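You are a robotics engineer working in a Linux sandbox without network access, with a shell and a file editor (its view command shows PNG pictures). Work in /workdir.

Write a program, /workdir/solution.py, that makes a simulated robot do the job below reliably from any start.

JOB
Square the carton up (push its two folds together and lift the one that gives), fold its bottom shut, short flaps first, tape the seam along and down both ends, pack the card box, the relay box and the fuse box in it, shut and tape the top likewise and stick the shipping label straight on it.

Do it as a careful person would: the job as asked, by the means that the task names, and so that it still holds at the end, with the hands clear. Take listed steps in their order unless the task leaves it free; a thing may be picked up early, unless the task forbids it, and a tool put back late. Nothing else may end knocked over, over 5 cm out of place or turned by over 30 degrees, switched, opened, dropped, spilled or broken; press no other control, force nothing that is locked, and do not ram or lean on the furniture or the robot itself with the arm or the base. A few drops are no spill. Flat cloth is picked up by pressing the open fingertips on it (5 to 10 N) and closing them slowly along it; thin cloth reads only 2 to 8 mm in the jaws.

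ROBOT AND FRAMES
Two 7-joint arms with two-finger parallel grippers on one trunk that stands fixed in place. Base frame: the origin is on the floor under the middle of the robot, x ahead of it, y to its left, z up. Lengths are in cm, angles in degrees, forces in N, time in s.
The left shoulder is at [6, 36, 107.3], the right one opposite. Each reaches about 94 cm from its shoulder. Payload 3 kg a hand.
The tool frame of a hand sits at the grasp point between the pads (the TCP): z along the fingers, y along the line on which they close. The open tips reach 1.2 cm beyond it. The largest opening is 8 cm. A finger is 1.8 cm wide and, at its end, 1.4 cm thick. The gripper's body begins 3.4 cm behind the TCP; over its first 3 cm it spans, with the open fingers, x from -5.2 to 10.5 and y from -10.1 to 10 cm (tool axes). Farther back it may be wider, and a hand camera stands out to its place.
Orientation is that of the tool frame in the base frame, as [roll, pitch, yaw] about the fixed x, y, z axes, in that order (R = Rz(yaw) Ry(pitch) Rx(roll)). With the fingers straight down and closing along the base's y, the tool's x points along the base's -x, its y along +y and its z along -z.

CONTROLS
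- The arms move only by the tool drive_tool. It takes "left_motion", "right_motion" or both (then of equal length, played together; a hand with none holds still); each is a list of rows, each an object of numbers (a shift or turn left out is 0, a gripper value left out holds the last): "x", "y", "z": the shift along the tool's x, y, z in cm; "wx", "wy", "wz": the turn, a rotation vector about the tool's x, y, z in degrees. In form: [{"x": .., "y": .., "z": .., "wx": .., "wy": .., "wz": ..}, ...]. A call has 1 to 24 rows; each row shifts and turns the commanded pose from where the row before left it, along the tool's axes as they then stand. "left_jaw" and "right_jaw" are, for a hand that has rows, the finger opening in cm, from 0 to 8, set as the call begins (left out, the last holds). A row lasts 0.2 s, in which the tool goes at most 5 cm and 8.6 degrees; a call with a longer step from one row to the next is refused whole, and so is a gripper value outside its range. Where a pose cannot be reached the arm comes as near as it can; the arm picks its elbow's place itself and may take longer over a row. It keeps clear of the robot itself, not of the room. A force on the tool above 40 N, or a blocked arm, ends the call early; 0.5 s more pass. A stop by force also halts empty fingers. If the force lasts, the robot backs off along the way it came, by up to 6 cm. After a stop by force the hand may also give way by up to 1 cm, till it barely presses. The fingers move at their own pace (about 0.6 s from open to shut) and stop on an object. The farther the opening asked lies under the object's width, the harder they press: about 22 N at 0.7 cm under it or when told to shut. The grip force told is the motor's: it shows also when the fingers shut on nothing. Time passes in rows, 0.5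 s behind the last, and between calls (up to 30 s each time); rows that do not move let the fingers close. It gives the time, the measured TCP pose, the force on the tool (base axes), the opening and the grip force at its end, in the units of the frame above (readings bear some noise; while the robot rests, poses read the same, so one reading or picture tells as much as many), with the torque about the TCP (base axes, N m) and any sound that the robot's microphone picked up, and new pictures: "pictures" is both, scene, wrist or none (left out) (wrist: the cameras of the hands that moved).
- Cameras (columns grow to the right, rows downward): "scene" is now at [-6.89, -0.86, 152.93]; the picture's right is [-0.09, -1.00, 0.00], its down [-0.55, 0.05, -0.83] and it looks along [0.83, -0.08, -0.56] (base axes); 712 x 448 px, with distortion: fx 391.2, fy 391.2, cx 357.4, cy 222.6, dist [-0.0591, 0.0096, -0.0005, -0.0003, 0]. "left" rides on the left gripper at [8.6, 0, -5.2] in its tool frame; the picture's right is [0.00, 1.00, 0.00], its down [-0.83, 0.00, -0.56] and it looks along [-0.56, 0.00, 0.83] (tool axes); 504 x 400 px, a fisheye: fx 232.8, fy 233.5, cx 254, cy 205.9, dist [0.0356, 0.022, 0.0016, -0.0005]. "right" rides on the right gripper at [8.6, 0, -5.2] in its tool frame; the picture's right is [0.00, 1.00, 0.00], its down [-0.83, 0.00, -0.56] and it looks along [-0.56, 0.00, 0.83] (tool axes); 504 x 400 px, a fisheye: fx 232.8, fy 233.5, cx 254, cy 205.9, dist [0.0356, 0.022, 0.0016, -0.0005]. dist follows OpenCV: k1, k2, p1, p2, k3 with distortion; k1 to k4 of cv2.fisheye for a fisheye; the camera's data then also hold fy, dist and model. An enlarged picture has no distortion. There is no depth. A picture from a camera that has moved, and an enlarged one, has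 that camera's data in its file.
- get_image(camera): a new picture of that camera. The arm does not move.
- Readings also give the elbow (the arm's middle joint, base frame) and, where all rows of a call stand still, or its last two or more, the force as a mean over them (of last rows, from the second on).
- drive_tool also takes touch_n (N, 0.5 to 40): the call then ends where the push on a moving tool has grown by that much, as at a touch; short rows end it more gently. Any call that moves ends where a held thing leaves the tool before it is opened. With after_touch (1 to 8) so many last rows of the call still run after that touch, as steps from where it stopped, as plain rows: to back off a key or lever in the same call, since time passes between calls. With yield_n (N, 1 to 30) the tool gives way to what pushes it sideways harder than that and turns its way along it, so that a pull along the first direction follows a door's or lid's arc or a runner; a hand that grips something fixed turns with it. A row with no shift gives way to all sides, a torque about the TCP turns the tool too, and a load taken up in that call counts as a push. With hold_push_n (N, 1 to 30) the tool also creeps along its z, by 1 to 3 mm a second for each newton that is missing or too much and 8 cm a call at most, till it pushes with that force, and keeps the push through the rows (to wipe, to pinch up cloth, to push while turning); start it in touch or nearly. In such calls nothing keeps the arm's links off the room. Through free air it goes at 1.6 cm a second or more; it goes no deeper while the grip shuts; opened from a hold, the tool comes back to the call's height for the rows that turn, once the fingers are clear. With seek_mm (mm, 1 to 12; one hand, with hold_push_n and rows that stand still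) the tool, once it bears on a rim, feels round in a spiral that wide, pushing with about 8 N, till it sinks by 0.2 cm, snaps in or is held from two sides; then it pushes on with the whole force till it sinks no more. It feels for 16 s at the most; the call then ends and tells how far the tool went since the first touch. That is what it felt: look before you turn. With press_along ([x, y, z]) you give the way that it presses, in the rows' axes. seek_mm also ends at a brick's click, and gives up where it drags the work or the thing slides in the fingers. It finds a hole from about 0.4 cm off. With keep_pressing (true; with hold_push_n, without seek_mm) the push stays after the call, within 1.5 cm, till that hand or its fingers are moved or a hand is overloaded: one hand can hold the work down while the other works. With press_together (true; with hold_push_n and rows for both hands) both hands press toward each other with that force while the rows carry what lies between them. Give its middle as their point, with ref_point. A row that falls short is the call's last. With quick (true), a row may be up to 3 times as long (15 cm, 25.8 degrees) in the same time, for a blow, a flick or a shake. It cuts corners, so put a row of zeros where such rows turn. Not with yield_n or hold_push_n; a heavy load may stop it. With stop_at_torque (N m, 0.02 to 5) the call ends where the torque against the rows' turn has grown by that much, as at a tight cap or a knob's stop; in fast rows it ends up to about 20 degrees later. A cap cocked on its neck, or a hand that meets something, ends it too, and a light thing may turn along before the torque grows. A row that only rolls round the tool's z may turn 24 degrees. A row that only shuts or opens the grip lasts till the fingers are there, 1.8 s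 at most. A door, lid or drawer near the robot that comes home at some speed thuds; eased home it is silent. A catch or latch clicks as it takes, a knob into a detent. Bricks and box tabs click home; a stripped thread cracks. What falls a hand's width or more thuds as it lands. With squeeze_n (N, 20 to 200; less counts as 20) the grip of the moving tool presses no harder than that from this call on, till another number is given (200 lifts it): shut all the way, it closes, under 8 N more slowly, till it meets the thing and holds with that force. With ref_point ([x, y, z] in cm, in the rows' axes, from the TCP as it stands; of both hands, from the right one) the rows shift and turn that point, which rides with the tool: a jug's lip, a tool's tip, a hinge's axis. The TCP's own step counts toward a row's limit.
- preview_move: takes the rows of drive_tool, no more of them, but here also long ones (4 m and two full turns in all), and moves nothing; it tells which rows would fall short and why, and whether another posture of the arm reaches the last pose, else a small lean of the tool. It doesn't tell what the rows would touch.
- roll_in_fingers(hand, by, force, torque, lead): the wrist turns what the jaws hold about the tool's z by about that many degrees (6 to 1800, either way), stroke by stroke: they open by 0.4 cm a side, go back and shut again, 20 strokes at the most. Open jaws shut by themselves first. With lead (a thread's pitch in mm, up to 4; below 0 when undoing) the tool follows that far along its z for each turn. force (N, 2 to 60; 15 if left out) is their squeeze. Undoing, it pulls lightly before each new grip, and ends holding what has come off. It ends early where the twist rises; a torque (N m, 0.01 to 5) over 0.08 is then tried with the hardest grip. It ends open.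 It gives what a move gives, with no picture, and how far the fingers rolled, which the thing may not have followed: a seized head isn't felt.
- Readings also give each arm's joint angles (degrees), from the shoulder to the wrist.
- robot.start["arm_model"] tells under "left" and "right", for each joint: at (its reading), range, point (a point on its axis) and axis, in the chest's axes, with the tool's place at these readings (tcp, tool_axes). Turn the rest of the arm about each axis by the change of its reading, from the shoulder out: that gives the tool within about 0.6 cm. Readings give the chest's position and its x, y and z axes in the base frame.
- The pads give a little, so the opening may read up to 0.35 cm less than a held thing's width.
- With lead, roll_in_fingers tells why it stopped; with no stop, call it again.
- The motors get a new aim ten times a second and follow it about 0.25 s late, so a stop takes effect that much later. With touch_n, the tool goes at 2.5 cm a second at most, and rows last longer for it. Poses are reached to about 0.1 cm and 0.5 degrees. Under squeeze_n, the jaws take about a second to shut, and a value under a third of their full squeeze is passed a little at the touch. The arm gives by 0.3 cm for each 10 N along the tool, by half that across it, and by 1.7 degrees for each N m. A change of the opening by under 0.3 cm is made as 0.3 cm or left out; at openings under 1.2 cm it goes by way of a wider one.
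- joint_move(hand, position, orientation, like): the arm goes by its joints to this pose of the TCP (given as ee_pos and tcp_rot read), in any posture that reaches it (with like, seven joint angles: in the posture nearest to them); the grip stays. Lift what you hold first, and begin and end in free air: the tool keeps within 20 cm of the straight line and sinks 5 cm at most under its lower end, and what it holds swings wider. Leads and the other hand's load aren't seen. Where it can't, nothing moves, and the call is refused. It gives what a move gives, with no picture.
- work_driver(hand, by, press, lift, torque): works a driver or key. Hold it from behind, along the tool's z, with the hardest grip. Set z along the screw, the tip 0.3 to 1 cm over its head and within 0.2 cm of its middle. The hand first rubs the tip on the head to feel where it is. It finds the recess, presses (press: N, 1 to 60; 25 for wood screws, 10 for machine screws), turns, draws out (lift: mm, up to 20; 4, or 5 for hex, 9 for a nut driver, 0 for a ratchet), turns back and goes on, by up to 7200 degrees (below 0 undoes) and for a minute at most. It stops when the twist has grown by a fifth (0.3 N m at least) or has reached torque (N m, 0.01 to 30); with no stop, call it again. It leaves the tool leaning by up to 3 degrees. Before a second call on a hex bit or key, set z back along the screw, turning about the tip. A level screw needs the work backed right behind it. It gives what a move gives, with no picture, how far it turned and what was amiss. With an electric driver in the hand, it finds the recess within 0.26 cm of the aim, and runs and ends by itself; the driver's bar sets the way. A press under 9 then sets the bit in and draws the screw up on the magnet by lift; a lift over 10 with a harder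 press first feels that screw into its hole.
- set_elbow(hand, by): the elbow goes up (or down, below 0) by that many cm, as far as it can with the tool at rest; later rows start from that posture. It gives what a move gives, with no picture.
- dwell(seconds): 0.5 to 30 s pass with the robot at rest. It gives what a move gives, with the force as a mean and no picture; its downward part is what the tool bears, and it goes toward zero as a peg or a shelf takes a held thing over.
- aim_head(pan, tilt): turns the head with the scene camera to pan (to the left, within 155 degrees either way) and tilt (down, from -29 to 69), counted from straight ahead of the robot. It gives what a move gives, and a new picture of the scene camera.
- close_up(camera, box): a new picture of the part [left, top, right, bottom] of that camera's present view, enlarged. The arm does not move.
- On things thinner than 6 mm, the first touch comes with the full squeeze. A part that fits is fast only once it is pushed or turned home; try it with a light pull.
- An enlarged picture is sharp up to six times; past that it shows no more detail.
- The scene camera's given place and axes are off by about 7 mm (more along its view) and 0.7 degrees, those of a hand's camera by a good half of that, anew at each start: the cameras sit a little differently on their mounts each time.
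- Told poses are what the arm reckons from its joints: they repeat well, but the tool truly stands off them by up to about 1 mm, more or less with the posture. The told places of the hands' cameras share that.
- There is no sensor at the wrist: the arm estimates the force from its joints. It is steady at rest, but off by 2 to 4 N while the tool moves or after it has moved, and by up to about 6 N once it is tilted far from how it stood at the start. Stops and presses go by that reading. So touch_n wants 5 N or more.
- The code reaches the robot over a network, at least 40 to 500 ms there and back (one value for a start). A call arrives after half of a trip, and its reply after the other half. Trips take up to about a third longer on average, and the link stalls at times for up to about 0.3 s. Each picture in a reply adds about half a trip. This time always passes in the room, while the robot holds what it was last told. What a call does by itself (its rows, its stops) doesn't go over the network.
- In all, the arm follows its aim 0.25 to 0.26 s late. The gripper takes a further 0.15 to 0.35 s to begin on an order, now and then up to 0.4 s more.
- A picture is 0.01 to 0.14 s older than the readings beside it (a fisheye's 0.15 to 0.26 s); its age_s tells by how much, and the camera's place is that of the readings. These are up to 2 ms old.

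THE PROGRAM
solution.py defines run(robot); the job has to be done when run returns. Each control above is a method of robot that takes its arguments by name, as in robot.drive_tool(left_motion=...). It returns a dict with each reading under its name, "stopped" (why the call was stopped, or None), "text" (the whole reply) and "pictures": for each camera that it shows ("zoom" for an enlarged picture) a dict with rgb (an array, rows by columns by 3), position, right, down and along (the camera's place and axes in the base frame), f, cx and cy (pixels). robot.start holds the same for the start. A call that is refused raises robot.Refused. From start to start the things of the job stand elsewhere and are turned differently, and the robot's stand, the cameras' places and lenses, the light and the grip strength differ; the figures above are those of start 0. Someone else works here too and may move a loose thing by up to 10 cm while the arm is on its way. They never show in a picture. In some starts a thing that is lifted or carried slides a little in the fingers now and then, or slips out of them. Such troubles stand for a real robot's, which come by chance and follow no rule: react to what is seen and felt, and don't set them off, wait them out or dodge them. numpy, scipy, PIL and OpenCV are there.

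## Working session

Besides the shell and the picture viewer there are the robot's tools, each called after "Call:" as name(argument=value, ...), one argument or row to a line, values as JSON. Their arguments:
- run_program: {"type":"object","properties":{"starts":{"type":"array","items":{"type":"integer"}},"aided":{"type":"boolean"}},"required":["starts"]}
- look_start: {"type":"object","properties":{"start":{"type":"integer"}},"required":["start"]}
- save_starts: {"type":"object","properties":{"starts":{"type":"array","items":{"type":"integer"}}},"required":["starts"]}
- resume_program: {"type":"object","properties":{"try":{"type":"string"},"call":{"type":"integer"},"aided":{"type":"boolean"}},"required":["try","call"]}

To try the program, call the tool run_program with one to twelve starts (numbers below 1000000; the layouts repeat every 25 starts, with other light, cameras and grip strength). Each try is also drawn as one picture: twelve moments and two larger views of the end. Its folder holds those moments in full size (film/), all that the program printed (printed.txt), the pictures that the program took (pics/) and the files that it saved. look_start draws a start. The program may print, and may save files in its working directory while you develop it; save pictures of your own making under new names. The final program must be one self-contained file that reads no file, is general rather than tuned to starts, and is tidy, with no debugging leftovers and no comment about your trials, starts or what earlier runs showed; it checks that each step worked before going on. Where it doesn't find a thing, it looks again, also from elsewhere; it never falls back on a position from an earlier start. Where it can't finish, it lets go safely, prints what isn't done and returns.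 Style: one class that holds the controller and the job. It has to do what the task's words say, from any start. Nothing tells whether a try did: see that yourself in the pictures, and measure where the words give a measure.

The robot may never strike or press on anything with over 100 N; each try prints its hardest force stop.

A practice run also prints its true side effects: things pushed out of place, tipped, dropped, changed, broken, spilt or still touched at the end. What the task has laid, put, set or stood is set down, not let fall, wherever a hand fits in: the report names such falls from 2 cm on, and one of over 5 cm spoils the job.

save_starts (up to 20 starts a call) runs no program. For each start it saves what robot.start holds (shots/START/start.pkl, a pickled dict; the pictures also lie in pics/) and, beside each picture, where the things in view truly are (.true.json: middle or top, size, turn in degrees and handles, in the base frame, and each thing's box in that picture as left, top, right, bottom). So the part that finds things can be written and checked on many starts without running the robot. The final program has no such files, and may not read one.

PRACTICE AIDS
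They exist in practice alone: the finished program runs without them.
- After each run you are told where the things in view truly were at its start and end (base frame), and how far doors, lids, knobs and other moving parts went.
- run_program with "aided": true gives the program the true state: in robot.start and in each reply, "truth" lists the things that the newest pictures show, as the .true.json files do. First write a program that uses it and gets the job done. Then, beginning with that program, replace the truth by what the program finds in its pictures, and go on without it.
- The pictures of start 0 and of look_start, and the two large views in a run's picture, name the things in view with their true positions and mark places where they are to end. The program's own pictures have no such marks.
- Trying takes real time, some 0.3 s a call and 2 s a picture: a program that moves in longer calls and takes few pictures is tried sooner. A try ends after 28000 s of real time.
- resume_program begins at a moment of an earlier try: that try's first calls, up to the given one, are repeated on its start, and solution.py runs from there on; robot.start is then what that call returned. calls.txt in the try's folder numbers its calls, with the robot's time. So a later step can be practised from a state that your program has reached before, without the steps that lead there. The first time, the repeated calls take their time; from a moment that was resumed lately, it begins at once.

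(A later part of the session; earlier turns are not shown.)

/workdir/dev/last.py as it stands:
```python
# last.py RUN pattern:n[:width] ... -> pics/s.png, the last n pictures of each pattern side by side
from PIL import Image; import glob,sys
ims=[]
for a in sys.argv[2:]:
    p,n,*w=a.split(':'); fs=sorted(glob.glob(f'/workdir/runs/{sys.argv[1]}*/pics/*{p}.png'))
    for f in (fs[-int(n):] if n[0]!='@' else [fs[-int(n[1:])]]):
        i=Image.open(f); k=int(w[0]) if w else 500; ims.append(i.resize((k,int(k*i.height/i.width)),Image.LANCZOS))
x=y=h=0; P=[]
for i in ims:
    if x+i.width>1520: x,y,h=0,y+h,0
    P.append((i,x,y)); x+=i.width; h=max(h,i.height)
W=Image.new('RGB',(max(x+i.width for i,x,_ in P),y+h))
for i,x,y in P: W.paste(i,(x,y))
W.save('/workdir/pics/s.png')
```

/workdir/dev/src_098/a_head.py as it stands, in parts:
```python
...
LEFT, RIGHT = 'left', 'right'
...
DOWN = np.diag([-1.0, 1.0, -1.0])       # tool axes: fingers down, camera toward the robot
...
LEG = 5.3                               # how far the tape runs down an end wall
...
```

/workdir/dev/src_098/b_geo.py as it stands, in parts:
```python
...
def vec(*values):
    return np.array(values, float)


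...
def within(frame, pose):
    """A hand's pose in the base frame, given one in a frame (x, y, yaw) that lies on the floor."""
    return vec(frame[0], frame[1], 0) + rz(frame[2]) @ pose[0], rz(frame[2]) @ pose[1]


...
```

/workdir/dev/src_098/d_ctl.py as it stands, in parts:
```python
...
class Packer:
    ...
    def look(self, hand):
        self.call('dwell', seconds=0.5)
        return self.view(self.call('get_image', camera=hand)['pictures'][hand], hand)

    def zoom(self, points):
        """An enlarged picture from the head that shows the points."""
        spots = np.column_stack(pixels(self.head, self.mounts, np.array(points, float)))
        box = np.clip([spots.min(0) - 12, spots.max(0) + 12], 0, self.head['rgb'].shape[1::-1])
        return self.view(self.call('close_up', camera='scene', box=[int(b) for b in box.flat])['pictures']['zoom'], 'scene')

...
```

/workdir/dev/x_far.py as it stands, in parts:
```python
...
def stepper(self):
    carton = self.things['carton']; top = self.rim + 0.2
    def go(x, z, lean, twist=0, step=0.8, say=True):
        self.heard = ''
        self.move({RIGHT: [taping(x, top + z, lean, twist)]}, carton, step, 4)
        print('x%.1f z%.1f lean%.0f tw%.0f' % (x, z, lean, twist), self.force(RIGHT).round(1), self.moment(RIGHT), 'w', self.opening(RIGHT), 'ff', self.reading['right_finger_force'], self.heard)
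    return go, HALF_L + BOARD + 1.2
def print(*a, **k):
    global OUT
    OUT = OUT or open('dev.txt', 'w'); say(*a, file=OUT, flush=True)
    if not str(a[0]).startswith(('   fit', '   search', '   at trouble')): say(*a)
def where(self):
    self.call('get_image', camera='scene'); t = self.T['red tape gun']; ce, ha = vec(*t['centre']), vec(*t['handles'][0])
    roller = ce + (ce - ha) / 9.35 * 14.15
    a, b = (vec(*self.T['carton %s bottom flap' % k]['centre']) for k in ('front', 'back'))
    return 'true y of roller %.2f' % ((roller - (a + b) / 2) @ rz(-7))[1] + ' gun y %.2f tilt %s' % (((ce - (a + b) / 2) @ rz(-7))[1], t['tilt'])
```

```bash
cd /workdir; ls -t runs | head -20; cat dev/build.py; cat dev/hook.py; sed -n 180,215p runs/099_start33/calls.txt | cut -c1-150
```

```text
104_start33
103_start33
102_start33
101_start33
100_start33
099_start25
099_start46
099_start30
099_start39
099_start38
099_start43
099_start27
099_start41
099_start28
099_start45
099_start44
099_start33
098_start24
097_start24
096_start24
#!/usr/bin/env python3
# build.py final | dev [LAST] [RUN STAGE] | exp RUN CALL < snippet (defines EXP(self))
import sys,glob,pickle,zlib,base64,os
src=''.join(open(f).read() for f in sorted(glob.glob('/workdir/src/*.py'))); a=sys.argv
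enc=lambda st:base64.b64encode(zlib.compress(pickle.dumps(st))).decode()
run=lambda n:sorted(glob.glob(f'/workdir/runs/{n}*'))[0]
if a[1]=='exp':
    d=run(a[2]); n=int(a[3])
    if os.path.exists(d+'/at.pkl'): at,head=pickle.load(open(d+'/at.pkl','rb')); st=dict(at[n],head=head,stage=0)
    else: st=pickle.load(open(d+'/state1.pkl','rb')); st['calls']=n; del st['aim']
    src+=open('/workdir/dev/hook.py').read()+f'LAST=99\nSTATE={enc(st)!r}\n'+sys.stdin.read(); print('resume',os.path.basename(d),'call',n)
elif a[1]=='dev':
    last=int(a[2]) if len(a)>2 else 99; s=''
    if len(a)>3:
        d=run(a[3]); st=pickle.load(open(f'{d}/state{a[4]}.pkl','rb')); s=enc(st); print('resume',os.path.basename(d),'call',st['calls'])
    src+=open('/workdir/dev/hook.py').read()+f'LAST={last}\nSTATE={s!r}\n'
open('/workdir/solution.py','w').write(src); compile(src,'s','exec'); print(src.count('\n'),'lines')


# ================= dev hook
AT = {}
import copy, pickle, base64, zlib, time, traceback, sys
np.set_printoptions(precision=2, suppress=True, linewidth=200)
_refine, _search = refine, search
say = print; OUT = None
def print(*a, **k):
    global OUT
    OUT = OUT or open('dev.txt', 'w'); say(*a, file=OUT, flush=True)
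    if EXP is not None or LOUD or str(a[0]).startswith(('FAILED', 'Not done', 'Trouble', 'The ', 'SLID')): say(*a)
LOUD = False; WATCH = False
def refine(views, *a, **k):
    r = _refine(views, *a, **k); f = sys._getframe(1)
    print('   fit', f.f_locals.get('name', f.f_code.co_name), '+'.join(v['camera'][0] for v in views), r[0][-4:] if len(r[0]) > 8 else r[0].round(1), '%.2f' % r[1], DEV.err(f.f_locals.get('name'), r[0]))
    mounts = a[0](r[0]) if callable(a[0]) else a[0]; hidden = a[5] if len(a) > 5 else ()
    for j, v in enumerate(views):
        im = np.ascontiguousarray(v['rgb'][..., ::-1])
        for parts, colour in a[1](r[0]):
            eye, axes = eye_of(v, mounts); number, place, axis = edge_points(parts, 0.5); pts = points_of(parts, number, place)
            nrm = unit(np.cross(parts[number, :, axis], pts - eye)); A, B = (pierced(parts, eye, pts + sd * 0.01 * nrm) for sd in (1, -1))
            for P, col in ((pts[A != B], (0, 0, 255)), (points_of(parts, *outline(v, mounts, parts, colour, 0.3, hidden)[:2]), (0, 255, 0))):
                for u, w in zip(*pixels(v, mounts, P)): cv2.circle(im, (int(np.clip(u, -9, 9999)), int(np.clip(w, -9, 9999))), 1, col, -1)
        cv2.imwrite('fit%03d_%d.jpg' % (DEV.calls, j), im)
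    return r
def search(*a, **k):
    r = _search(*a, **k); print('   search', r[0], '%.2f' % r[1]); return r
class Dev(Packer):
    calls = 0; T = {}
    held = {}
    def moment(self, hand): return vec(*self.reading[hand + '_moment'])
    def let_go(self):
        e = sys.exc_info()[2] or None
        self.call('get_image', camera='scene'); print('   at trouble', self.flaps()); super().let_go()
    def watch(self, r):
        for h in HANDS:
            if not self.holds(h): self.held.pop(h, None); continue
            p, R = self.pose(h)
            for t in r.get('truth') or []:
                if t['name'] in (*BOXES, 'red tape gun') and np.linalg.norm(vec(*t['centre']) - p) < (10 if 'gun' in t['name'] else 5.5):
                    rel = (vec(*t['centre']) - p) @ R; old = self.held.setdefault(h, rel)
                    if np.linalg.norm(rel - old) > 0.45: print('   slid #%d' % self.calls, t['name'], (rel - old).round(1), [f.name + str(f.lineno) for f in traceback.extract_stack()[-6:-3]]); self.held[h] = rel
    def call(self, control, **a):
        if WATCH and control == 'drive_tool' and (any(self.holds(h) for h in HANDS) or a.get('squeeze_n') == 20) and sys._getframe(2).f_code.co_name != 'press': a['pictures'] = 'scene'
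        try: r = super().call(control, **a)
        except self.robot.Refused as e:
            print('REFUSED', control, e); raise
        self.calls += 1; AT[self.calls] = copy.deepcopy({k: self.__dict__[k] for k in self.__dict__ if k not in ('robot', 'reading', 'head', 'heard')})
        if control == 'joint_move': AT[self.calls]['aim'][a['hand']] = self.pose(a['hand'])
        for t in r.get('truth') or []: self.T[t['name']] = t
        if control == 'drive_tool': self.watch(r)
        f = sys._getframe(1); chain = []
        while f:
            if f.f_locals.get('self') is self and f.f_code.co_name not in ('move', 'together', 'work', 'call', '<lambda>', '<genexpr>'): chain.append('%s:%d' % (f.f_code.co_name, f.f_lineno))
            f = f.f_back
        lines = [l[:230] for l in r['text'].split('\n') if any(k in l for k in ('out of reach', 'leant', 'heard', 'would meet', 'stopped in', 'left the'))]
        if control in ('drive_tool', 'joint_move'):
            hs = [h for h in HANDS if h + '_motion' in a or a.get('hand') == h]
            LOG.write('%d %s %s %s\n' % (self.calls, control[0], '<'.join(chain[:3]), ' | '.join('%s %s F%s M%s w%.2f q%s' % (h[0], self.pose(h)[0].round(1), self.force(h).round(0), r[h + '_moment'], self.opening(h), np.round(r[h + '_joint angles']).astype(int)) for h in hs)) + ''.join('      > %s\n' % l for l in lines)); LOG.flush()
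        if r['stopped'] or any('heard' not in l for l in lines): print('  #%d' % self.calls, '<'.join(chain[:2]), r['stopped'] and r['stopped'][:110] or lines)
        return r
    def err(self, name, p):
        t = self.T.get({'gun': 'red tape gun', 'label': 'shipping label'}.get(name, name))
        if not t or len(p) not in (3, 8): return ''
        p = p[:3]
        c, yaw = vec(*t['centre']), t['yaw'] + 90 * (name == 'label')
        if name == 'carton':
            if not self.rim: yaw += 90
            else:
                c = c + 8.67 * min((rz(yaw + 90)[:, 0], rz(yaw - 90)[:, 0]), key=lambda d: np.hypot(*(c + 8.67 * d - p)[:2]))
        return 'err %s' % vec(*(p - c)[:2], wrap(p[2] - yaw, 180)).round(1)
    def show(self, tag='', cam='scene'):
        self.T.clear(); self.call('get_image', camera=cam); t = self.T.get('carton', {})
        print(tag, ' | '.join('%s F%s' % (self.pose(h)[0].round(1), self.force(h).round(0)) for h in HANDS), self.flaps(), t.get('centre'), t.get('yaw'))
    def flaps(self):
        return ' '.join('%s=%.0f' % (''.join(w[0] for w in n.split()[1:3]), t['now']) for n, t in sorted(self.T.items(), key=lambda i: i[0].split()[-2:]) if 'now' in t)
    def work(self):
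        first = 0
        if STATE:
            state = pickle.loads(zlib.decompress(base64.b64decode(STATE))); first = state.pop('stage')
            if 'form' in state:
                f = state.pop('form'); state['rim'], state['angles'] = (None, vec(f[1], 0, 0, 0, 0)) if len(f) == 2 else (f[1], vec(90, *f[2]))
            self.__dict__.update(state); self.things = dict(self.things)
        for i, (what, step) in list(enumerate(self.steps()))[first:LAST] if EXP is None else [(first, ('exp', lambda: EXP(self)))]:
            t0 = time.time()
            def traced(step=step):
                try: step()
                except RuntimeError as e:
                    print('   raised #%d' % self.calls, [(f.name, f.lineno) for f in traceback.extract_tb(e.__traceback__)][-5:]); raise
            try:
                if EXP is not None: step()
                elif not self.perform(traced): raise RuntimeError('given up')
            except Exception as e:
                print('FAILED', what, repr(e)[:200], [(f.name, f.lineno) for f in traceback.extract_tb(e.__traceback__)][-4:]); self.call('get_image', camera='scene'); print(self.flaps()); return
            print('== %d %s: call %d t %.0f real %.0f' % (i, what, self.calls, self.reading.get('clock', 0), time.time() - t0), self.flaps())
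            self.done = i + 1; state = {k: v for k, v in self.__dict__.items() if k not in ('robot', 'reading')}
            state.update(stage=i + 1, head={k: (v[..., :0] if k == 'rgb' else v) for k, v in self.head.items() if k != 'image'})
            pickle.dump(state, open('state%d.pkl' % (i + 1), 'wb'))
def run(robot):
    global DEV, LOG
    LOG = open('log.txt', 'w'); DEV = Dev(robot); DEV.work(); say('end at stage', DEV.__dict__.get('done'))
    pickle.dump((AT, {k: (v[..., :0] if k == 'rgb' else v) for k, v in DEV.head.items() if k != 'image'}), open('at.pkl', 'wb'))
EXP = None
_likeness = likeness
def likeness(rgb, colour):
    r = _likeness(rgb, colour); f = sys._getframe(1)
    if f.f_code.co_name == 'expect': print('   flap', f.f_locals['there'], r.size, '%.2f' % np.nanmean(r))
    return r
def _gun(self):
    self.T.clear(); self.call('get_image', camera='scene'); t = self.T.get('red tape gun')
    p, R = self.pose(RIGHT); G = R @ (ry(-19.7) @ DOWN).T
    if t: print('   gun centre off', (vec(*t['centre']) - p) @ G + HANDLE, 'handle', (vec(*t['handles'][0]) - p) @ G + HANDLE - (-9.35, -1.68, 0))
Dev.gun = _gun
def lab(self, s):
    self.T.clear(); self.call('get_image', camera='scene'); t = self.T.get('shipping label', {})
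    c = self.things['carton']; p = vec(*t.get('centre', (0, 0, 0))); loc = (p - (*c[:2], 0)) @ rz(c[2])
    print(s, loc.round(1), 'yaw', round(wrap(t.get('yaw', 0) + 90 - c[2], 180), 1), 'tilt', t.get('tilt'), t.get('foot_top_z'), self.force(LEFT).round(0), self.force(RIGHT).round(0), self.opening(LEFT), self.heard); self.heard = ''
    if t: self.zoom([p + (8, 8, 3), p - (8, 8, 3), p + (8, -8, 0), p + (-8, 8, 0)])
180 297.6 s joint_move
181 298.8 s drive_tool
182 301.2 s joint_move
183 301.2 s close_up
184 301.5 s close_up
185 301.7 s close_up
186 301.9 s close_up
187 302.0 s close_up
188 304.1 s joint_move
189 305.7 s drive_tool
190 306.8 s dwell
191 306.9 s get_image
192 308.6 s drive_tool
193 310.8 s drive_tool
194 313.0 s drive_tool
195 315.5 s joint_move
196 317.1 s drive_tool
197 318.1 s dwell
198 318.2 s get_image
199 321.0 s drive_tool
200 326.1 s drive_tool
201 329.3 s drive_tool
202 331.6 s drive_tool
203 332.6 s drive_tool
204 335.1 s drive_tool
205 336.9 s drive_tool
206 339.5 s drive_tool
207 341.3 s drive_tool
208 343.9 s drive_tool
209 347.4 s drive_tool
210 347.4 s get_image
211 348.5 s drive_tool
212 350.1 s drive_tool
213 352.5 s joint_move
214 356.4 s drive_tool
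215 356.5 s close_up
```

```bash
cd /workdir; (cat dev/x_far.py; cat <<'E'
def EXP(self):
    go, end = stepper(self)
    print(where(self))
    c = self.things['carton']
    def pics():
        self.zoom([within(c, (vec(x, y, self.rim + z), DOWN))[0] for x in (-13, 20) for y in (-10, 10) for z in (-3, 28)]); self.look(LEFT); self.look(RIGHT)
    go(end + 0.8, -LEG, -1); go(end + 0.8, 2, 0); pics(); print(where(self))
    go(end - 4, 2, 0); pics(); print(where(self))
E
) | python3 dev/build.py exp 099_start33 202
```

```text
resume 099_start33 call 202
1772 lines
```

Call:
resume_program(
  try="099_start33",
  call=202,
  aided=true,
)

```text
start 33: the program ran to its end; ended at 343 s after 16 calls; force stops 0; side effects: sp carton back bottom is still touched; sp carton front bottom is still touched; sp gun is still touched; picture: runs/105_start33/film.png
truly, at the start (base frame, cm): carton middle [73.1, -32.5, 74.2], turned -78.0 degrees; card box middle [66.6, 8.6, 75.8], turned -179.0 degrees; carton inside top [68.7, -33.5, 82.8], turned -78.0 degrees; relay box middle [62.1, -2.2, 75.4], turned 4.0 degrees; fuse box middle [81.5, 12.0, 75.6], turned 134.0 degrees; shipping label middle [86.8, -3.4, 81.5], turned -98.0 degrees; carton left bottom flap middle [63.5, -31.0, 74.9], turned to 0.0 degrees (shut 90.0, open 0.0); carton front bottom flap middle [63.9, -34.5, 74.2], turned to 0.0 degrees (shut 90.0, open 0.0); carton left wall middle [72.3, -29.1, 74.9], turned to 2.0 degrees (shut 90.0, open 0.0); carton back bottom flap middle [67.5, -51.1, 75.2], turned to 0.0 degrees (shut 90.0, open 0.0); carton left top flap middle [81.1, -27.2, 74.9], turned to 0.0 degrees (shut 90.0, open 0.0); carton front top flap middle [82.2,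 -30.5, 74.2], turned to 0.0 degrees (shut 90.0, open 0.0); carton back wall middle [76.7, -49.1, 75.2], turned to 178.0 degrees (shut 90.0, open 0.0)
truly, at the end (base frame, cm): carton middle [69.4, -11.2, 87.6], turned 173.0 degrees; card box middle [66.8, 25.1, 75.8], turned -180.0 degrees; relay box middle [82.2, 22.2, 75.4], turned -1.0 degrees; fuse box middle [81.5, 12.0, 75.6], turned 134.0 degrees; carton right bottom flap middle [60.1, -18.9, 92.3], turned to 89.7 degrees (shut 90.0, open 0.0); red tape gun middle [82.2, -22.4, 109.1], turned -111.0 degrees; carton right wall middle [55.9, -18.2, 87.6], turned to 87.7 degrees (shut 90.0, open 0.0); carton back bottom flap middle [67.1, -24.1, 92.8], turned to 88.8 degrees (shut 90.0, open 0.0); carton front bottom flap middle [68.8, -15.5, 92.8], turned to 89.0 degrees (shut 90.0, open 0.0); carton back wall middle [66.5, -28.3, 87.6], turned to 92.3 degrees (shut 90.0, open 0.0); carton left bottom flap middle [75.8, -20.6, 92.3], turned to 89.7 degrees (shut 90.0, open 0.0); carton right top flap middle [55.9, -18.2, 78.7], turned to 0.1 degrees (shut 90.0, open 0.0); carton back top flap middle [66.5, -28.3, 78.3], turned to 0.0 degrees (shut 90.0, open 0.0); carton front top flap middle [69.4, -11.3, 78.3], turned to 1.4 degrees (shut 90.0, open 0.0); leaflet middle [112.0, -24.5, 87.3], turned -93.0 degrees
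truly, parts that move: carton left bottom flap turns from 90 (shut) to 0 (open) degrees: 0 at the start, 0 to 89.7 on the way, 89.7 at the end; carton front bottom flap turns from 90 (shut) to 0 (open) degrees: 0 at the start, 0 to 89 on the way, 89 at the end; carton left wall turns from 90 (shut) to 0 (open) degrees: 2 at the start, 2 to 87.7 on the way, 87.7 at the end; carton back bottom flap turns from 90 (shut) to 0 (open) degrees: 0 at the start, 0 to 88.8 on the way, 88.8 at the end; carton left top flap turns from 90 (shut) to 0 (open) degrees: 0 at the start, 0 to 0 on the way, 0 at the end; carton front top flap turns from 90 (shut) to 0 (open) degrees: 0 at the start, 0 to 1.5 on the way, 1.4 at the end; carton back wall turns from 90 (shut) to 0 (open) degrees: 178 at the start, 92.3 to 178 on the way, 92.3 at the end; carton right bottom flap turns from 90 (shut) to 0 (open) degrees: 89.7 at the start, 89.7 to 89.7 on the way, 89.7 at the end
true y of roller -1.12 gun y -0.82 tilt 89
x14.3 z-5.3 lean-1 tw0 [-0.1  1.  -3.6] [-0.17  0.4  -0.05] w 2.2 ff 20.6 
x14.3 z2.0 lean0 tw0 [ 1.4 -0.7 -3.3] [-0.12  0.4   0.  ] w 2.2 ff 21.2 
true y of roller -1.15 gun y -0.87 tilt 89
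x9.5 z2.0 lean0 tw0 [ 3.3 -0.3 -5. ] [0.31 0.33 0.28] w 2.2 ff 21.1 
true y of roller -1.28 gun y -0.84 tilt 89
== 0 exp: call 218 t 342 real 17 bw=92 rb=90 bb=89 fb=89 lb=90 lw=88 rw=88 rt=0 bt=0 ft=1
end at stage 1
```

```bash
cd /workdir; ls runs/105_start33/pics; python3 dev/last.py 105 zoom:2:500 left:2:500 right:1:400
```

```text
241_scene.json
241_scene.png
244_zoom.json
244_zoom.png
246_left.json
246_left.png
248_right.json
248_right.png
249_scene.json
249_scene.png
251_zoom.json
251_zoom.png
253_left.json
253_left.png
255_right.json
255_right.png
256_scene.json
256_scene.png
```

View /workdir/pics/s.png

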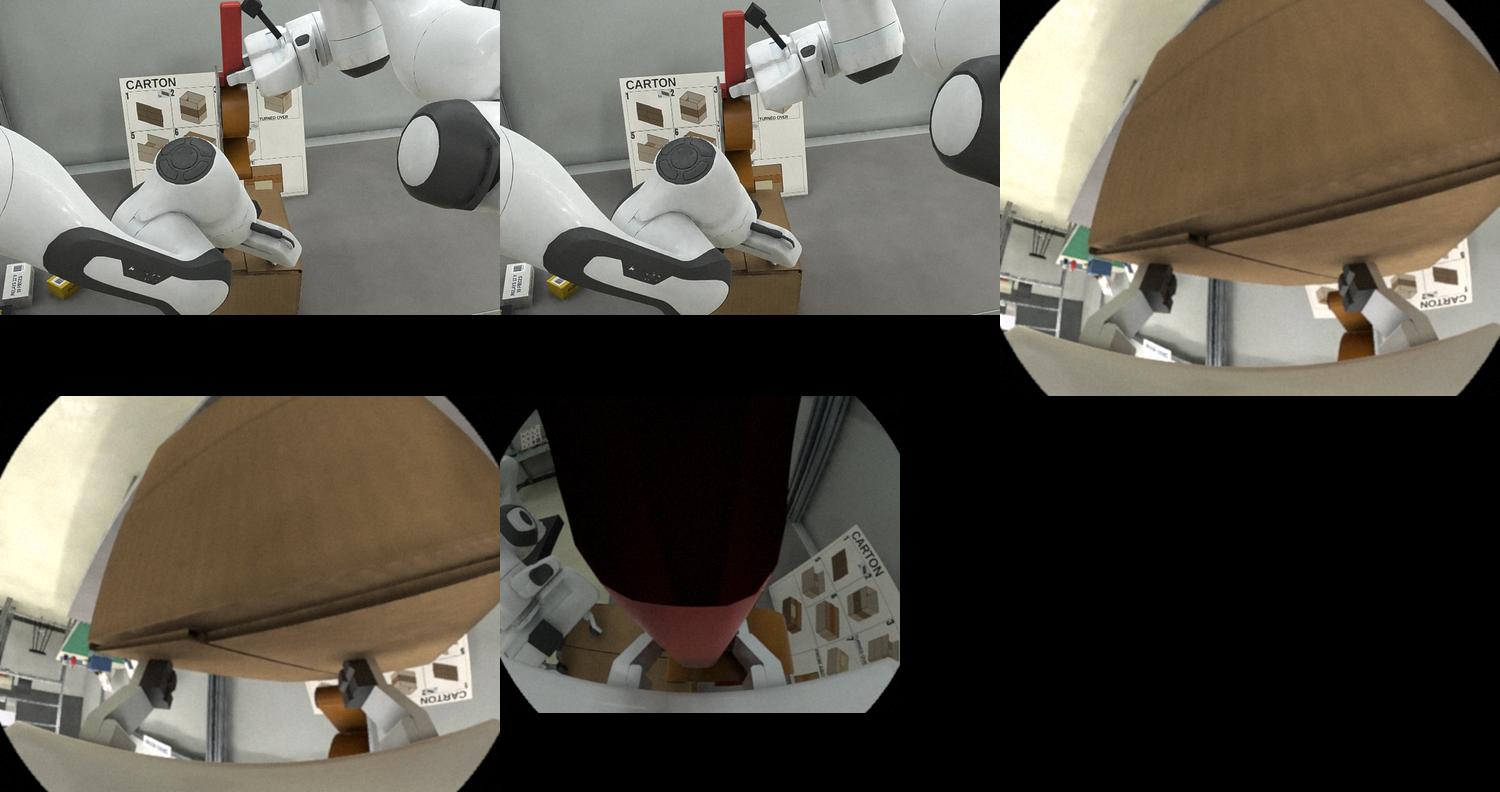

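```bash
cd /workdir; ls runs | wc -l; for d in runs/0[6-9]*; do f=$d/dev.txt; [ -f $f ] && grep -B8 -h "fit carton l " $f | grep "fit carton" | grep err | tail -n 4 | sed "s/^/$(basename $d)/" ; done | awk '{print}' | cut -c1-150 | tail -n 60
```

```text
157
083_start16   fit carton l [ 69.8 -20.  -11.2  90.9  54.7  89.8  45.7  90. ] 0.59 err [ 0.3  0.  -0.2]
083_start17   fit carton r+l [ 67.5 -20.2  -6.6  89.6 -45.7  65.8 -45.   65.9] 0.98 err [-0.2 -0.1 -0.6]
083_start17   fit carton s [ 67.5 -20.1  -6.4  89.4  43.2  90.3  51.   90. ] 0.96 err [-0.2  0.  -0.4]
083_start17   fit carton l [ 67.4 -20.   -6.   91.3  44.2  90.2  51.4  90. ] 0.92 err [-0.3  0.1 -0. ]
083_start17   fit carton l [ 67.6 -20.1  -6.6  91.6  49.8  90.1  49.9  90. ] 0.61 err [-0.3  0.  -0.6]
083_start2   fit carton l [ 68.3 -20.4  -3.3  89.5  48.9  90.   42.   90. ] 0.48 err [-0.4 -0.  -0.3]
083_start2   fit carton r+l [ 67.5 -20.1  -7.1  91.9 -46.5  65.9 -45.6  65.9] 0.97 err [ 0.3 -0.1 -0.1]
083_start2   fit carton s [ 67.8 -20.   -6.5  92.   43.3  90.4  51.1  90. ] 0.94 err [ 0.1  0.1 -0.5]
083_start2   fit carton l [ 67.9 -20.2  -6.5  92.7  44.7  90.2  51.   90. ] 0.84 err [ 0.2 -0.1 -0.5]
083_start3   fit carton l [ 67.1 -20.4  -5.5  91.1  47.7  90.3  42.9  90. ] 0.96 err [-0.7 -0.1 -0.5]
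083_start3   fit carton r+l [ 67.4 -20.1  -7.6  92.4 -46.8  66.5 -45.6  66.7] 0.99 err [ 0.3 -0.2 -0.6]
083_start3   fit carton s [ 67.8 -20.   -6.8  92.4  44.3  90.5  51.1  90. ] 0.96 err [ 0.2 -0.1  0.2]
083_start3   fit carton l [ 67.9 -20.1  -6.9  93.   45.   90.2  45.   90. ] 0.85 err [ 0.3 -0.2  0.1]
083_start4   fit carton l [ 67.6 -20.   -7.3  89.2  44.9  90.3  45.2  90. ] 0.96 err [ 0.1 -0.1 -0.3]
083_start4   fit carton r+l [ 67.7 -20.3  -7.3  90.8 -47.6  66.2 -43.7  66.1] 0.99 err [ 0.  -0.2 -0.3]
083_start4   fit carton s [ 68.  -20.3  -6.7  90.6  42.9  90.5  50.4  90. ] 0.96 err [ 0.  -0.1  0.3]
083_start4   fit carton l [ 68.1 -20.3  -6.9  90.9  41.6  90.3  49.8  90. ] 0.90 err [ 0.1 -0.1  0.1]
083_start5   fit carton l [ 68.1 -19.9  -7.1  88.9  46.2  90.1  45.9  90. ] 0.93 err [ 0.  -0.  -0.1]
083_start5   fit carton r+l [ 68.1 -20.2  -8.1  91.1 -46.2  66.2 -44.8  65.8] 0.96 err [ 0.2 -0.2 -0.1]
083_start5   fit carton s [ 68.  -20.   -7.9  91.5  43.9  90.5  51.2  90. ] 0.96 err [0.1 0.  0.1]
083_start5   fit carton l [ 68.3 -20.   -8.1  92.   43.6  90.3  47.1  90. ] 0.89 err [ 0.4 -0.  -0.1]
083_start6   fit carton l [ 67.1 -20.1  -5.4  91.2  50.1  90.1  46.9  90. ] 0.79 err [-0.1 -0.2 -0.4]
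083_start6   fit carton r+l [ 67.4 -19.9  -6.6  90.3 -45.9  65.9 -47.3  66. ] 0.94 err [ 0.2 -0.1  0.4]
083_start6   fit carton s [ 67.4 -19.6  -6.4  90.6  43.9  90.4  50.8  90. ] 0.93 err [0.2 0.1 0.6]
083_start6   fit carton l [ 67.4 -19.9  -6.8  91.1  47.1  90.1  36.4  90. ] 0.82 err [ 0.2 -0.2  0.2]
083_start7   fit carton l [ 67.3 -19.9  -5.8  91.4  46.5  90.2  44.2  90. ] 0.92 err [-0.6  0.1  0.2]
083_start7   fit carton r+l [ 67.7 -20.   -6.9  91.8 -47.9  66.3 -44.7  66.8] 0.99 err [ 0.3 -0.1  0.1]
083_start7   fit carton s [ 67.5 -19.9  -6.7  91.8  43.2  90.5  51.   90. ] 0.96 err [ 0.1 -0.   0.3]
083_start7   fit carton l [ 67.7 -19.9  -6.8  92.8  43.9  90.3  50.6  90. ] 0.93 err [ 0.2 -0.   0.2]
083_start9   fit carton l [ 67.1 -20.3  -5.8  92.1  48.   90.2  46.4  90. ] 0.90 err [ 0.2 -0.1  0.2]
083_start9   fit carton r+l [ 67.7 -19.9  -7.   89.  -45.6  66.1 -46.4  66.1] 0.96 err [ 0. -0.  0.]
083_start9   fit carton s [ 67.5 -19.8  -7.1  89.5  43.5  90.5  50.7  90. ] 0.96 err [-0.1  0.1 -0.1]
083_start9   fit carton l [ 67.6 -20.   -7.1  90.4  45.3  90.1  51.5  90. ] 0.86 err [-0.  -0.  -0.1]
088_start1   fit carton s [ 67.1 -20.   -6.   90.5  45.6  90.4  45.7  90. ] 0.88 err [-0.1 -0.2  0. ]
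088_start1   fit carton l [ 67.4 -19.9  -6.   89.3  44.8  90.3  45.4  90. ] 0.95 err [ 0.2 -0.  -0. ]
088_start13   fit carton s [ 67.2 -20.2  -5.4  90.7  45.6  90.2  45.7  90. ] 0.90 err [-0.1 -0.  -0.4]
088_start13   fit carton l [ 67.2 -20.3  -5.1  90.8  47.   89.9  46.2  90. ] 0.86 err [-0.1 -0.  -0.1]
088_start14   fit carton s [ 67.2 -20.   -6.7  91.4  46.4  90.4  45.9  90. ] 0.80 err [ 0.  -0.1  0.3]
088_start14   fit carton l [ 67.1 -20.   -7.   91.9  47.6  90.2  45.5  90. ] 0.96 err [-0.  -0.1  0. ]
088_start15   fit carton s [ 67.3 -20.1  -6.   90.7  46.9  90.4  46.9  90. ] 0.86 err [ 0.1 -0.1 -0. ]
088_start15   fit carton l [ 67.4 -20.2  -5.7  91.6  48.2  90.2  46.4  90. ] 0.91 err [ 0.2 -0.1  0.3]
088_start15   fit carton s [ 67.7 -19.8  -5.8  89.9  44.1  90.4  50.   90. ] 0.96 err [ 0.  -0.1  0.2]
088_start15   fit carton l [ 67.7 -19.8  -5.7  91.6  45.5  90.2  49.7  90. ] 0.92 err [ 0.  -0.1  0.3]
088_start16   fit carton l [ 68.4 -19.8  -9.4  91.2  45.9  90.3  45.   90. ] 0.90 err [-0.3  0.  -0.4]
088_start18   fit carton l [ 67.9 -20.   -7.   89.8  46.3  90.3  45.4  90. ] 0.92 err [-0.2 -0.   0. ]
088_start18   fit carton l [ 67.4 -20.   -9.   90.3  48.   90.3  47.3  90. ] 0.90 err [-0.4  0.   0. ]
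088_start20   fit carton s [ 67.2 -20.1  -5.9  90.8  46.   90.3  43.9  90. ] 0.83 err [-0.1  0.  -0.9]
088_start20   fit carton l [ 67.3 -20.3  -5.8  91.2  46.5  90.1  41.8  90. ] 0.90 err [ 0.  -0.1 -0.8]
088_start20   fit carton l [ 66.9 -20.2  -7.5  91.9  49.2  90.2  43.2  90. ] 0.93 err [-0.  -0.1 -0.5]
088_start21   fit carton s [ 67.5 -20.1  -6.6  91.8  46.7  90.3  46.8  90. ] 0.93 err [ 0.1 -0.1 -0.6]
088_start21   fit carton l [ 67.7 -20.   -6.9  92.2  47.1  90.2  46.   90. ] 0.97 err [ 0.3 -0.  -0.9]
088_start22   fit carton s [ 67.5 -20.3  -6.7  90.8  45.9  90.3  45.7  90. ] 0.86 err [-0.  -0.1 -0.7]
088_start22   fit carton l [ 67.6 -20.3  -6.6  90.9  47.3  90.2  45.7  90. ] 0.94 err [ 0.1 -0.1 -0.6]
088_start23   fit carton l [ 68.5 -20.  -10.   91.4  47.   90.2  45.5  90. ] 0.91 err [ 0.2 -0.2 -0. ]
088_start24   fit carton s [ 66.9 -20.2  -5.5  91.4  46.1  90.   45.2  90. ] 0.91 err [-0.1 -0.  -0.5]
088_start24   fit carton l [ 66.9 -20.1  -5.3  92.   46.6  90.3  44.6  90. ] 0.95 err [-0.2  0.  -0.3]
088_start24   fit carton s [ 67.6 -20.   -7.7  89.6  43.8  90.5  50.9  90. ] 0.96 err [-0.2 -0.   0.3]
088_start24   fit carton l [ 67.7 -20.   -7.7  90.7  44.5  90.2  50.9  90. ] 0.91 err [-0.1 -0.   0.3]
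088_start8   fit carton s [ 67.3 -20.3  -6.3  89.7  46.6  90.3  45.8  90. ] 0.78 err [-0.3 -0.1 -0.3]
088_start8   fit carton l [ 67.2 -20.1  -5.7  91.3  46.6  90.3  46.6  90. ] 0.83 err [-0.4  0.1  0.3]
```

```bash
cd /workdir; cat src/e_box.py src/f_erect.py src/g_fold.py src/j_label.py
```

```text
    # ------------------------------------------------------------ handling the boxes

    def room(self, poses, opening, *but):
        """The least gap between a hand in these poses and the things."""
        others = self.bulk(*but)
        return min(gap(hand_parts(pose, opening), others) for pose in poses)

    def free_opening(self, hand, name, pose, grasp, room):
        """The widest opening with which the hand has room for this grasp of the box at pose, or None."""
        target, width = within(pose, grasp), self.size(name)[1]
        if reachable(hand, target) and reachable(hand, raised(target, 11)):
            for opening in (8, width + 2, width + 0.9):
                if (self.room([raised(target, z) for z in (0, 3, 6)], opening, name) >= room
                        and gap(hand_parts(target, opening), self.solid(name, pose)) > 0.3):
                    return opening
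        return None

    def free_spots(self, name, wanted):
        """Wanted places for a box that leave room for the fingers, from the handiest on."""
        now, others, size = self.things[name], self.bulk(name), self.size(name)
        spots = [vec(x, y, now[2] + wrap(yaw - now[2], 180)) for x in np.arange(self.front + 3, 90, 1.5)
                 for y in np.arange(self.left_edge - 3, -12, -1.5) for yaw in (0, 45, 90, 135)]
        spots = [spot for spot in spots if (abs(spot - now) > (1, 1, 10)).any()]
        for spot in sorted(spots, key=lambda s: np.hypot(*(s - now)[:2]) + abs(s[2] - now[2]) / 30 + max(s[0] - 70, 0)):
            x, y, _ = abs(rz(spot[2])) @ size / 2
            if spot[0] - x > self.front - 1 and spot[1] + y < self.left_edge:
                free = gap(on_table([cuboid(UP, size / 2 + (0, 1.5, 0))], spot), others) > 1.2
                if free and all(wanted(name, spot + (error, error, 0)) for error in (-0.5, 0.5)):
                    yield spot

    def route(self, name, grasp, spot, heights):
        """The poses that take a box to the spot at the lowest of the heights at which it gets by, or None."""
        now, others = self.things[name], self.bulk(name)
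        stations = np.linspace(now, spot, int(np.hypot(*(spot - now)[:2]) / 2 + abs(spot[2] - now[2]) / 15) + 2)
        for height in heights:
            way = [raised(within(station, grasp), height) for station in stations]
            boxes = [placed(self.solid(name, station), height * UP, np.eye(3)) for station in stations[1:]]
            if min(gap(box, others) for box in boxes) > 0.7 and self.room(way[1:], self.size(name)[1], name) > 0.4:
                return way
        return None

    def plan_shift(self, names, wanted, lifted=True):
        """The easiest way to carry, or else drag, one of the boxes to a spot where it is wanted, or None."""
        spots = {name: list(itertools.islice(self.free_spots(name, wanted), 150 if lifted else 25)) for name in names}
        for room, hand, name in itertools.product((0.8, 0.2), HANDS, names):
            now = self.things[name]
            for grasp in box_grasps(self.size(name), lifted):
                opening = self.free_opening(hand, name, now, grasp, room)
                for spot in spots[name] if opening else ():
                    twist = wrist_angle(hand, within(spot, grasp)) - wrist_angle(hand, within(now, grasp))
                    if abs(twist) < 150 and self.free_opening(hand, name, spot, grasp, 0.6):
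                        heights = (1.5, 4.6, 9, 20) if lifted else (0.3,)
                        if self.route(name, grasp, spot, heights):
                            return hand, name, grasp, opening, spot, heights
        return None

    def plan_unblocking(self, name):
        """A move that frees a box which can't be lifted where it lies: of a neighbour, or a drag of the box itself."""
        def apart(other, pose):
            return gap(self.solid(other, pose), self.solid(name, self.things[name])) > 5

        def handy(_, pose):
            plain = itertools.islice(box_grasps(self.size(name), True), 2)
            return any(self.free_opening(LEFT, name, pose, grasp, 1) for grasp in plain)

        near = [other for other in BOXES if other != name and other in self.things and not apart(other, self.things[other])]
        return (self.plan_shift(near, lambda other, pose: apart(other, pose) and self.out_of_the_way(other, pose))
                or self.plan_shift([name], handy, lifted=False))

    def take(self, hand, name, grasp, opening):
        """Closes the hand on a box. Returns False, with the hand clear, if the box has been moved."""
        self.reach(hand, raised(within(self.things[name], grasp), 6.5), opening)
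        if not self.stayed(name, hand):
            return False
        target, width = within(self.things[name], grasp), self.size(name)[1]
        if self.move({hand: [raised(target, 4), target]}, step=1, touch=8):
            if self.clasp(hand, name, width, 20, 0.5 + 6 * abs(grasp[1][0, 1])):
                return True
            self.grip(hand, opening)
        self.lift(hand, 11)
        self.find(name)
        self.load = None
        return False

    def carry(self, hand, name, grasp, spot, heights):
        """Takes the held box to the spot and sets it down."""
        way = self.route(name, grasp, spot, heights) or [self.aim[hand]]
        self.move({hand: way + [raised(within(spot, grasp), heights[0])]}, step=2.5)
        self.move({hand: [raised(within(spot, grasp), -0.1)]}, step=0.8, touch=8)
        self.things[name] = spot
        self.release(hand, 1.1)
        self.lift(hand, 11, step=2.5)

    def shift(self, names, wanted):
        """Moves those of the boxes that aren't where they are wanted(name, pose)."""
        for _ in range(3 * len(names) + 3):
            astray = [name for name in names if not wanted(name, self.things[name])]
            if not astray:
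                return
            plan = self.plan_shift(astray, wanted) or next(filter(None, map(self.plan_unblocking, astray)), None)
            if not plan:
                raise RuntimeError(f'there is no way to move the {astray[0]}')
            hand, name, grasp, opening, spot, heights = plan
            self.park(RIGHT if hand == LEFT else LEFT)
            if self.take(hand, name, grasp, opening):
                self.carry(hand, name, grasp, spot, heights)
                self.stayed(name, hand)
        raise RuntimeError('a box does not stay where it is needed')
    # ------------------------------------------------------------ erecting the carton

    def flat_goal(self):
        return vec(self.front + 8.5, -16, 0)

    def out_of_the_way(self, name, pose):
        """Whether a box leaves room for the carton and for the left hand that works on it."""
        goal = self.flat_goal()
        lane = on_table([cuboid((0, 22, 2), (3.5, 13, 2)), cuboid((1, 0, 2), (14, 18, 2))], goal)
        fold = on_table([cuboid((-3, HALF_L, 2), (11, 1.5, 2))], self.things['carton'])
        return gap(self.solid(name, pose), np.vstack([lane, fold])) > 1.5

    def slide_flat(self):
        """Clamps the flat carton between the closed fingertips and slides it within easy reach."""
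        def fingertips(hand, inward, z=TABLE + 0.3):
            return at_fold(hand, offset, inward + BOARD * (abs(offset) > HALF_H), z, roll=15)

        def merit(x, hand):
            pose = at_fold(hand, x, -1, TABLE + 0.3, roll=15)
            poses = [within(flat, pose) for flat in np.linspace(self.things['carton'], goal, 4)]
            return min(self.room(poses, 0, 'carton'), 1) - abs(x) / 20 - 50 * max(stretch(hand, poses[0]) - 0.99, 0)

        # The carton creeps a little in the clamp, so the hands go on that much farther.
        goal = moved(self.flat_goal(), np.clip(self.flat_goal()[0] - self.things['carton'][0], -1.2, 1.2))
        offset = max((0, -3, 3, -8, 8, -11), key=lambda x: min(merit(x, hand) for hand in HANDS))
        for hand in HANDS:
            self.reach(hand, within(self.things['carton'], fingertips(hand, -1, TABLE + 11)), 0)
        if not self.stayed('carton', *HANDS):
            return
        flat = self.things['carton']
        self.together(lambda hand: [fingertips(hand, -1, TABLE + 4)], frame=flat, step=2.5)
        if self.together(lambda hand: [fingertips(hand, -1)], frame=flat, step=1, touch=8):
            inward = self.press(INWARD, fingertips, flat, 10, 1.5)
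            way = np.linspace(flat, goal, 8)
            self.together(lambda hand: [within(station, fingertips(hand, inward)) for station in way], step=1.2, turn=3)
            self.together(lambda hand: [fingertips(hand, -1)], frame=goal, step=1)
            self.things['carton'] = self.flat_goal()
        self.together(lambda hand: [raised(self.aim[hand], 11)], step=2.5)

    def prepare_flat(self):
        """Makes room, brings the flat carton to its place and leaves the hands over its folds."""
        for _ in range(6):
            self.shift(list(BOXES), self.out_of_the_way)
            if (abs(self.things['carton'] - self.flat_goal()) > (2.2, 2, 4)).any():
                self.slide_flat()
                continue
            for hand in HANDS:
                self.reach(hand, within(self.things['carton'], at_fold(hand, 0, -1, TABLE + 11)), 5)
            if self.stayed('carton', *HANDS):
                return
        raise RuntimeError('the flat carton does not come to its place')

    def square_up(self):
        """Pushes the two folds together, lifts the right one, which gives, and swings it over the top."""
        def low(hand, inward):
            return at_fold(hand, 0, inward, TABLE + (0.3 if hand == LEFT else 0.8))

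        def swung(hand, angle):
            if hand == LEFT:
                tilt, back = np.interp(angle, (45, 75), (8, 20)), np.interp(angle, (30, 60, 88, 102), (0, 0.4, 0.8, 13))
                return at_fold(hand, 0, -back, TABLE + 0.3 + 0.015 * tilt + np.interp(angle, (88, 102), (0, 5)), tilt)
            radius = 2 * HALF_W - np.interp(angle, (22, 45, 80, 100), (0, 0.3, 0.3, 0.6))
            return at_fold(hand, 0, 2 * HALF_W - radius * cos(angle) - BOARD * sin(angle),
                           TABLE + BOARD * (1 - cos(angle)) + radius * sin(angle))

        for push in (24, 28, 32):
            self.prepare_flat()
            flat = self.things['carton']
            self.together(lambda hand: [raised(low(hand, -1), 4)], frame=flat, step=2.5)
            if not self.together(lambda hand: [low(hand, -1)], frame=flat, step=1, touch=8):
                raise RuntimeError('something lies beside the folds')
            self.press(INWARD, low, flat, push, 3)
            self.lift(RIGHT, 3, step=0.3)
            self.together(lambda hand: [swung(hand, angle) for angle in range(18, 103, 7)], frame=flat, step=1.2)
            # Folded card springs back: bend it on to its stop, then let it come back slowly.
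            self.move({RIGHT: [swung(RIGHT, angle) for angle in (109, 116, 123)]}, flat, step=1.2)
            self.move({RIGHT: [swung(RIGHT, angle) for angle in (130, 137, 144)]}, flat, step=0.5, touch=12)
            self.move({RIGHT: [swung(RIGHT, angle) for angle in range(123, 66, -7)]}, flat, step=0.5, touch=10)
            self.lift(RIGHT, 6, step=1.5)
            self.park()
            view = self.zoom(skeleton(lying_carton(flat, 60)))
            numbers, share = refine([view], self.mounts, lambda trial: [(lying_carton(trial, trial[3]), 'brown')],
                                    (*flat, 75), (3, 3, 10, 20), (3, 1.2, 0.5), self.bulk('carton'))
            if share > 0.6 and numbers[3] > 58:
                self.things['carton'], self.angles[0] = numbers[:3], numbers[3]
                return
            self.find('carton')
        raise RuntimeError('the carton does not open')

    def hands_beside(self, pose, jaws, margin):
        """Brings both hands to pose(hand, inward) in the carton's frame, a little short of its walls."""
        def above(hand):
            place, axes = raised(pose(hand, -margin - 1), 16)
            half_way = [(place, ry(-90) @ axes)] if axes[2, 0] > 0.5 else []    # the way round that the wrist can go
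            return half_way + [(place, axes), raised(pose(hand, -margin), 6)]

        for _ in range(4):
            carton = self.things['carton']
            for hand in HANDS:
                self.reach(hand, self.aloft(hand, (within(carton, pose(hand, -9))[0], leaning(hand, 0))), jaws)
            if self.stayed('carton', *HANDS):
                carton = self.things['carton']
                self.together(above, frame=carton)
                if self.together(lambda hand: [pose(hand, -margin)], frame=carton, step=1, touch=10):
                    return carton
                self.together(lambda hand: [raised(self.aim[hand], 16)], step=2)
        raise RuntimeError('the hands do not get beside the carton')

    def hoist(self, held, frame):
        """Clamps the carton between the hands and lifts it off the table. Returns how far in they press."""
        inward = max(self.press(INWARD, held, frame, 12, 2.5), 0.6)
        self.together(lambda hand: [held(hand, inward), raised(held(hand, inward), 4)], frame=frame, step=1)
        return self.press(INWARD, lambda hand, depth: raised(held(hand, depth), 4), frame, 12, inward + 1.2, inward)

    def set_down(self, held, inward, frame):
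        """Lowers the clamped carton till the hands are at held(hand, inward), and takes them away."""
        if self.pressing(INWARD, frame) < 4:
            raise RuntimeError('the carton has left the hands')
        self.together(lambda hand: [raised(held(hand, inward), 2)], frame=frame, step=2)
        self.together(lambda hand: [held(hand, inward)], frame=frame, step=0.4)
        self.together(lambda hand: [held(hand, -3)], frame=frame, step=0.7)
        self.together(lambda hand: [raised(held(hand, -7.5), 21)], frame=frame)

    def slide_carton(self, goal, from_above=False):
        """Clamps the half shut carton and slides it. From above, the hands pass over the gun, but only push sideways."""
        def held(hand, inward):
            if from_above:
                return tip_at(vec(0, SIDE[hand] * (HALF_W + BOARD - inward), self.rim - 2), leaning(hand, 10), -0.9)
            return sideways(hand, vec(0, 0, self.rim - 3.3), 0, HALF_W + BOARD - inward, 8)

        carton = self.hands_beside(held, 7, 2)
        inward = self.press(INWARD, held, carton, 12, 2.5)
        way = np.linspace(carton, goal, 6)
        self.together(lambda hand: [within(station, held(hand, inward)) for station in way], step=1, turn=3)
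        self.things['carton'] = goal
        self.together(lambda hand: [held(hand, -2), raised(held(hand, -7.5), 18)], frame=goal, step=2)
        self.find('carton')

    def stand_up(self):
        """Squeezes the tube square between both hands and stands it on its top flaps."""
        def held(hand, inward, z=TABLE + 11.2, roll=-90, y=-11.2 * cos(self.angles[0]) / sin(self.angles[0])):
            return sideways(hand, vec(0, y, z), roll, HALF_L + BOARD - inward)

        if not self.rim:
            inward = self.hoist(held, self.hands_beside(held, np.interp(self.angles[0], (60, 72), (4, 7)), 4))
            goal = vec(min(self.front + 12.8, 70.5) + 2.35, self.bench[1], 0)
            self.together(lambda hand: [held(hand, inward, TABLE + 22, roll, 0) for roll in range(-90, 1, 15)],
                          frame=goal, step=2, turn=6)
            self.set_down(lambda hand, depth: held(hand, depth, TABLE + 13.5, 0, 0), inward, goal)
            self.things['carton'], self.rim, self.angles[0] = moved(goal, -2.35, 0, 90), BOTTOM_RIM, 90
        self.find('carton')


    # ------------------------------------------------------------ folding the bottom

    def fold_short_flaps(self):
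        """Folds both short flaps far past flat with the inner fingers, since they spring back by nearly half."""
        def fork(hand, inward, up):
            place = vec(SIDE[hand] * (HALF_L + 5.5 - inward), 0, BOTTOM_RIM - BOARD + up + TIP)
            return place, rz(-90) @ DOWN

        carton = self.approach('carton', {hand: fork(hand, -5, 14) for hand in HANDS}, 8)
        for way in (((-3, 6.5), (2, 6), (3, 3.5), (3.3, -3.6), (2, -3.6)), ((3.3, -3.6), (3.3, 5), (0, 14))):
            self.together(lambda hand: [fork(hand, *station) for station in way], frame=carton, step=1)
        self.expect(0, 90, 0, 90)

    def spin(self):
        """Turns the carton by a long flap till its seam points away from the robot."""
        grasp = vec(0, -HALF_W - BOARD / 2, BOTTOM_RIM + FLAP - 1.3), DOWN
        carton = self.approach('carton', {RIGHT: raised(grasp, 6)}, 4)
        self.move({RIGHT: [grasp]}, carton, step=1.5)
        self.grip(RIGHT, 0)
        self.move({RIGHT: [within(station, grasp) for station in np.linspace(carton, self.bench, 18)]}, turn=6)
        self.things['carton'] = self.bench
        self.grip(RIGHT, 4)
        self.lift(RIGHT, 6)
        self.find('carton')
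        if (abs(self.things['carton'] - self.bench) > (2, 3, 8)).any():
            raise RuntimeError('the carton has not followed the hand')

    def fold_long_flaps(self):
        """Presses both long flaps flat, so that they stay about half shut."""
        def pushing(hand, angle):
            return on_flap(hand, BOTTOM_RIM, angle, 35, 0, 5.5)

        carton = self.approach('carton', {hand: raised(pushing(hand, -50), 10) for hand in HANDS}, 6)
        for angles in (range(-50, 96, 13), (95,), range(80, -11, -15)):
            self.together(lambda hand: [pushing(hand, angle) for angle in angles], frame=carton, step=1.5)
        self.expect(45, 90, 45, 90)

    # ------------------------------------------------------------ labelling

    def take_label(self, heading):
        """Pinches the corner that juts out of the feeder."""
        def pinch(z, pitch=32, back=0.0):
            return pinching(heading, TABLE + FEEDER[2] + 0.5 + z, pitch, back)

        label = self.approach('label', {LEFT: pinch(8, back=5)}, 2.5)
        self.move({LEFT: [pinch(0, back=4)]}, label, step=2)
        if not self.move({LEFT: [pinch(0)]}, label, step=1, touch=10):
            raise RuntimeError('something is in the way of the label')
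        self.grip(LEFT, 0)
        self.move({LEFT: [pinch(3, 28, 0.3), pinch(12, 24, 2)]}, label, step=1)

    def label_error(self, spot, slope):
        """How far the label is off the spot (x, y, yaw), when it slopes down to the carton's top by so much."""
        def shapes(trial):
            axes = rz(trial[2]) @ ry(trial[3]) @ rx(trial[4])
            middle = vec(*trial[:2], TOP_RIM + 0.2 + 7.5 * sin(slope))
            return [(placed(sheet_parts(LABEL, vec(0, 0, 0), 0), middle, axes), 'white')]

        guess, hand = (*spot, slope, slope), hand_parts(self.pose(LEFT), 0)
        view = self.zoom(skeleton(grown(shapes(guess)[0][0], 3)))
        pose, share = refine([view], self.mounts, shapes, guess, (3, 3, 15, 4, 4), (2.5, 1, 0.4), grown(hand, 0.4))
        if share < 0.5:
            raise RuntimeError('the label is not on the carton')
        return vec(*((pose[:3] - spot) @ rz(spot[2]))[:2], pose[2] - spot[2])

    def lay_label(self):
        """Lays the label straight on the left flap, tacks it with the right hand and lets go."""
        def pinch(z, back=0.0):
            return pinching(heading, TOP_RIM + 0.2 + z, 24, back)

        label, heading = self.things['label'], max(-60, -72 - self.things['label'][2])
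        frame = spot = moved(self.things['carton'], 0, 4.2)
        if self.opening(LEFT) > 0.5 or self.settle('label', [self.zoom(skeleton(feeder_parts(label)))], label):
            self.take_label(heading)
            self.move({LEFT: [pinch(10)]}, frame, step=2.5)
        else:
            self.reach(LEFT, within(frame, pinch(10)))
        for tries_left in (3, 2, 1, 0):
            self.move({LEFT: [pinch(6), pinch(2.5)]}, frame, step=1)
            error = self.label_error(spot, 10)
            if (abs(error) < (0.8, 0.3, 1.2)).all() or not tries_left:
                break
            self.lift(LEFT, 3.5, step=1)
            frame = moved(frame, *-error)
        self.reach(RIGHT, within(spot, dab(4.2, -2.5, 5, 25)), 0)
        self.press({RIGHT: -UP}, lambda _, depth: dab(4.2, -2.5, 0.8 - depth, 25), spot, 8, 2)
        self.move({LEFT: [pinch(2.8)] * 3}, frame, jaws=1.3)
        self.move({LEFT: [pinch(2.8, 4)]}, frame, step=0.6)

    def press_label(self):
        """Presses the label down all over, and checks that it lies straight."""
        spot = moved(self.things['carton'], 0, 4.2)
        self.park(LEFT)
        self.reach(RIGHT, within(spot, dab(1.6, -2.7, 3)), 5)
        for x, y in itertools.product((1.6, -1.6), (-2.7, 0, 2.7)):
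            self.move({RIGHT: [raised(self.aim[RIGHT], 1.2), within(spot, dab(x, y, 1))]}, step=2)
            self.move({RIGHT: [dab(x, y, -1)]}, spot, step=0.25, touch=12)
        self.find('carton')
        if (abs(self.label_error(moved(self.things['carton'], 0, 4.2), 0)) > (3, 1, 5)).any():
            raise RuntimeError('the label is not straight')
```

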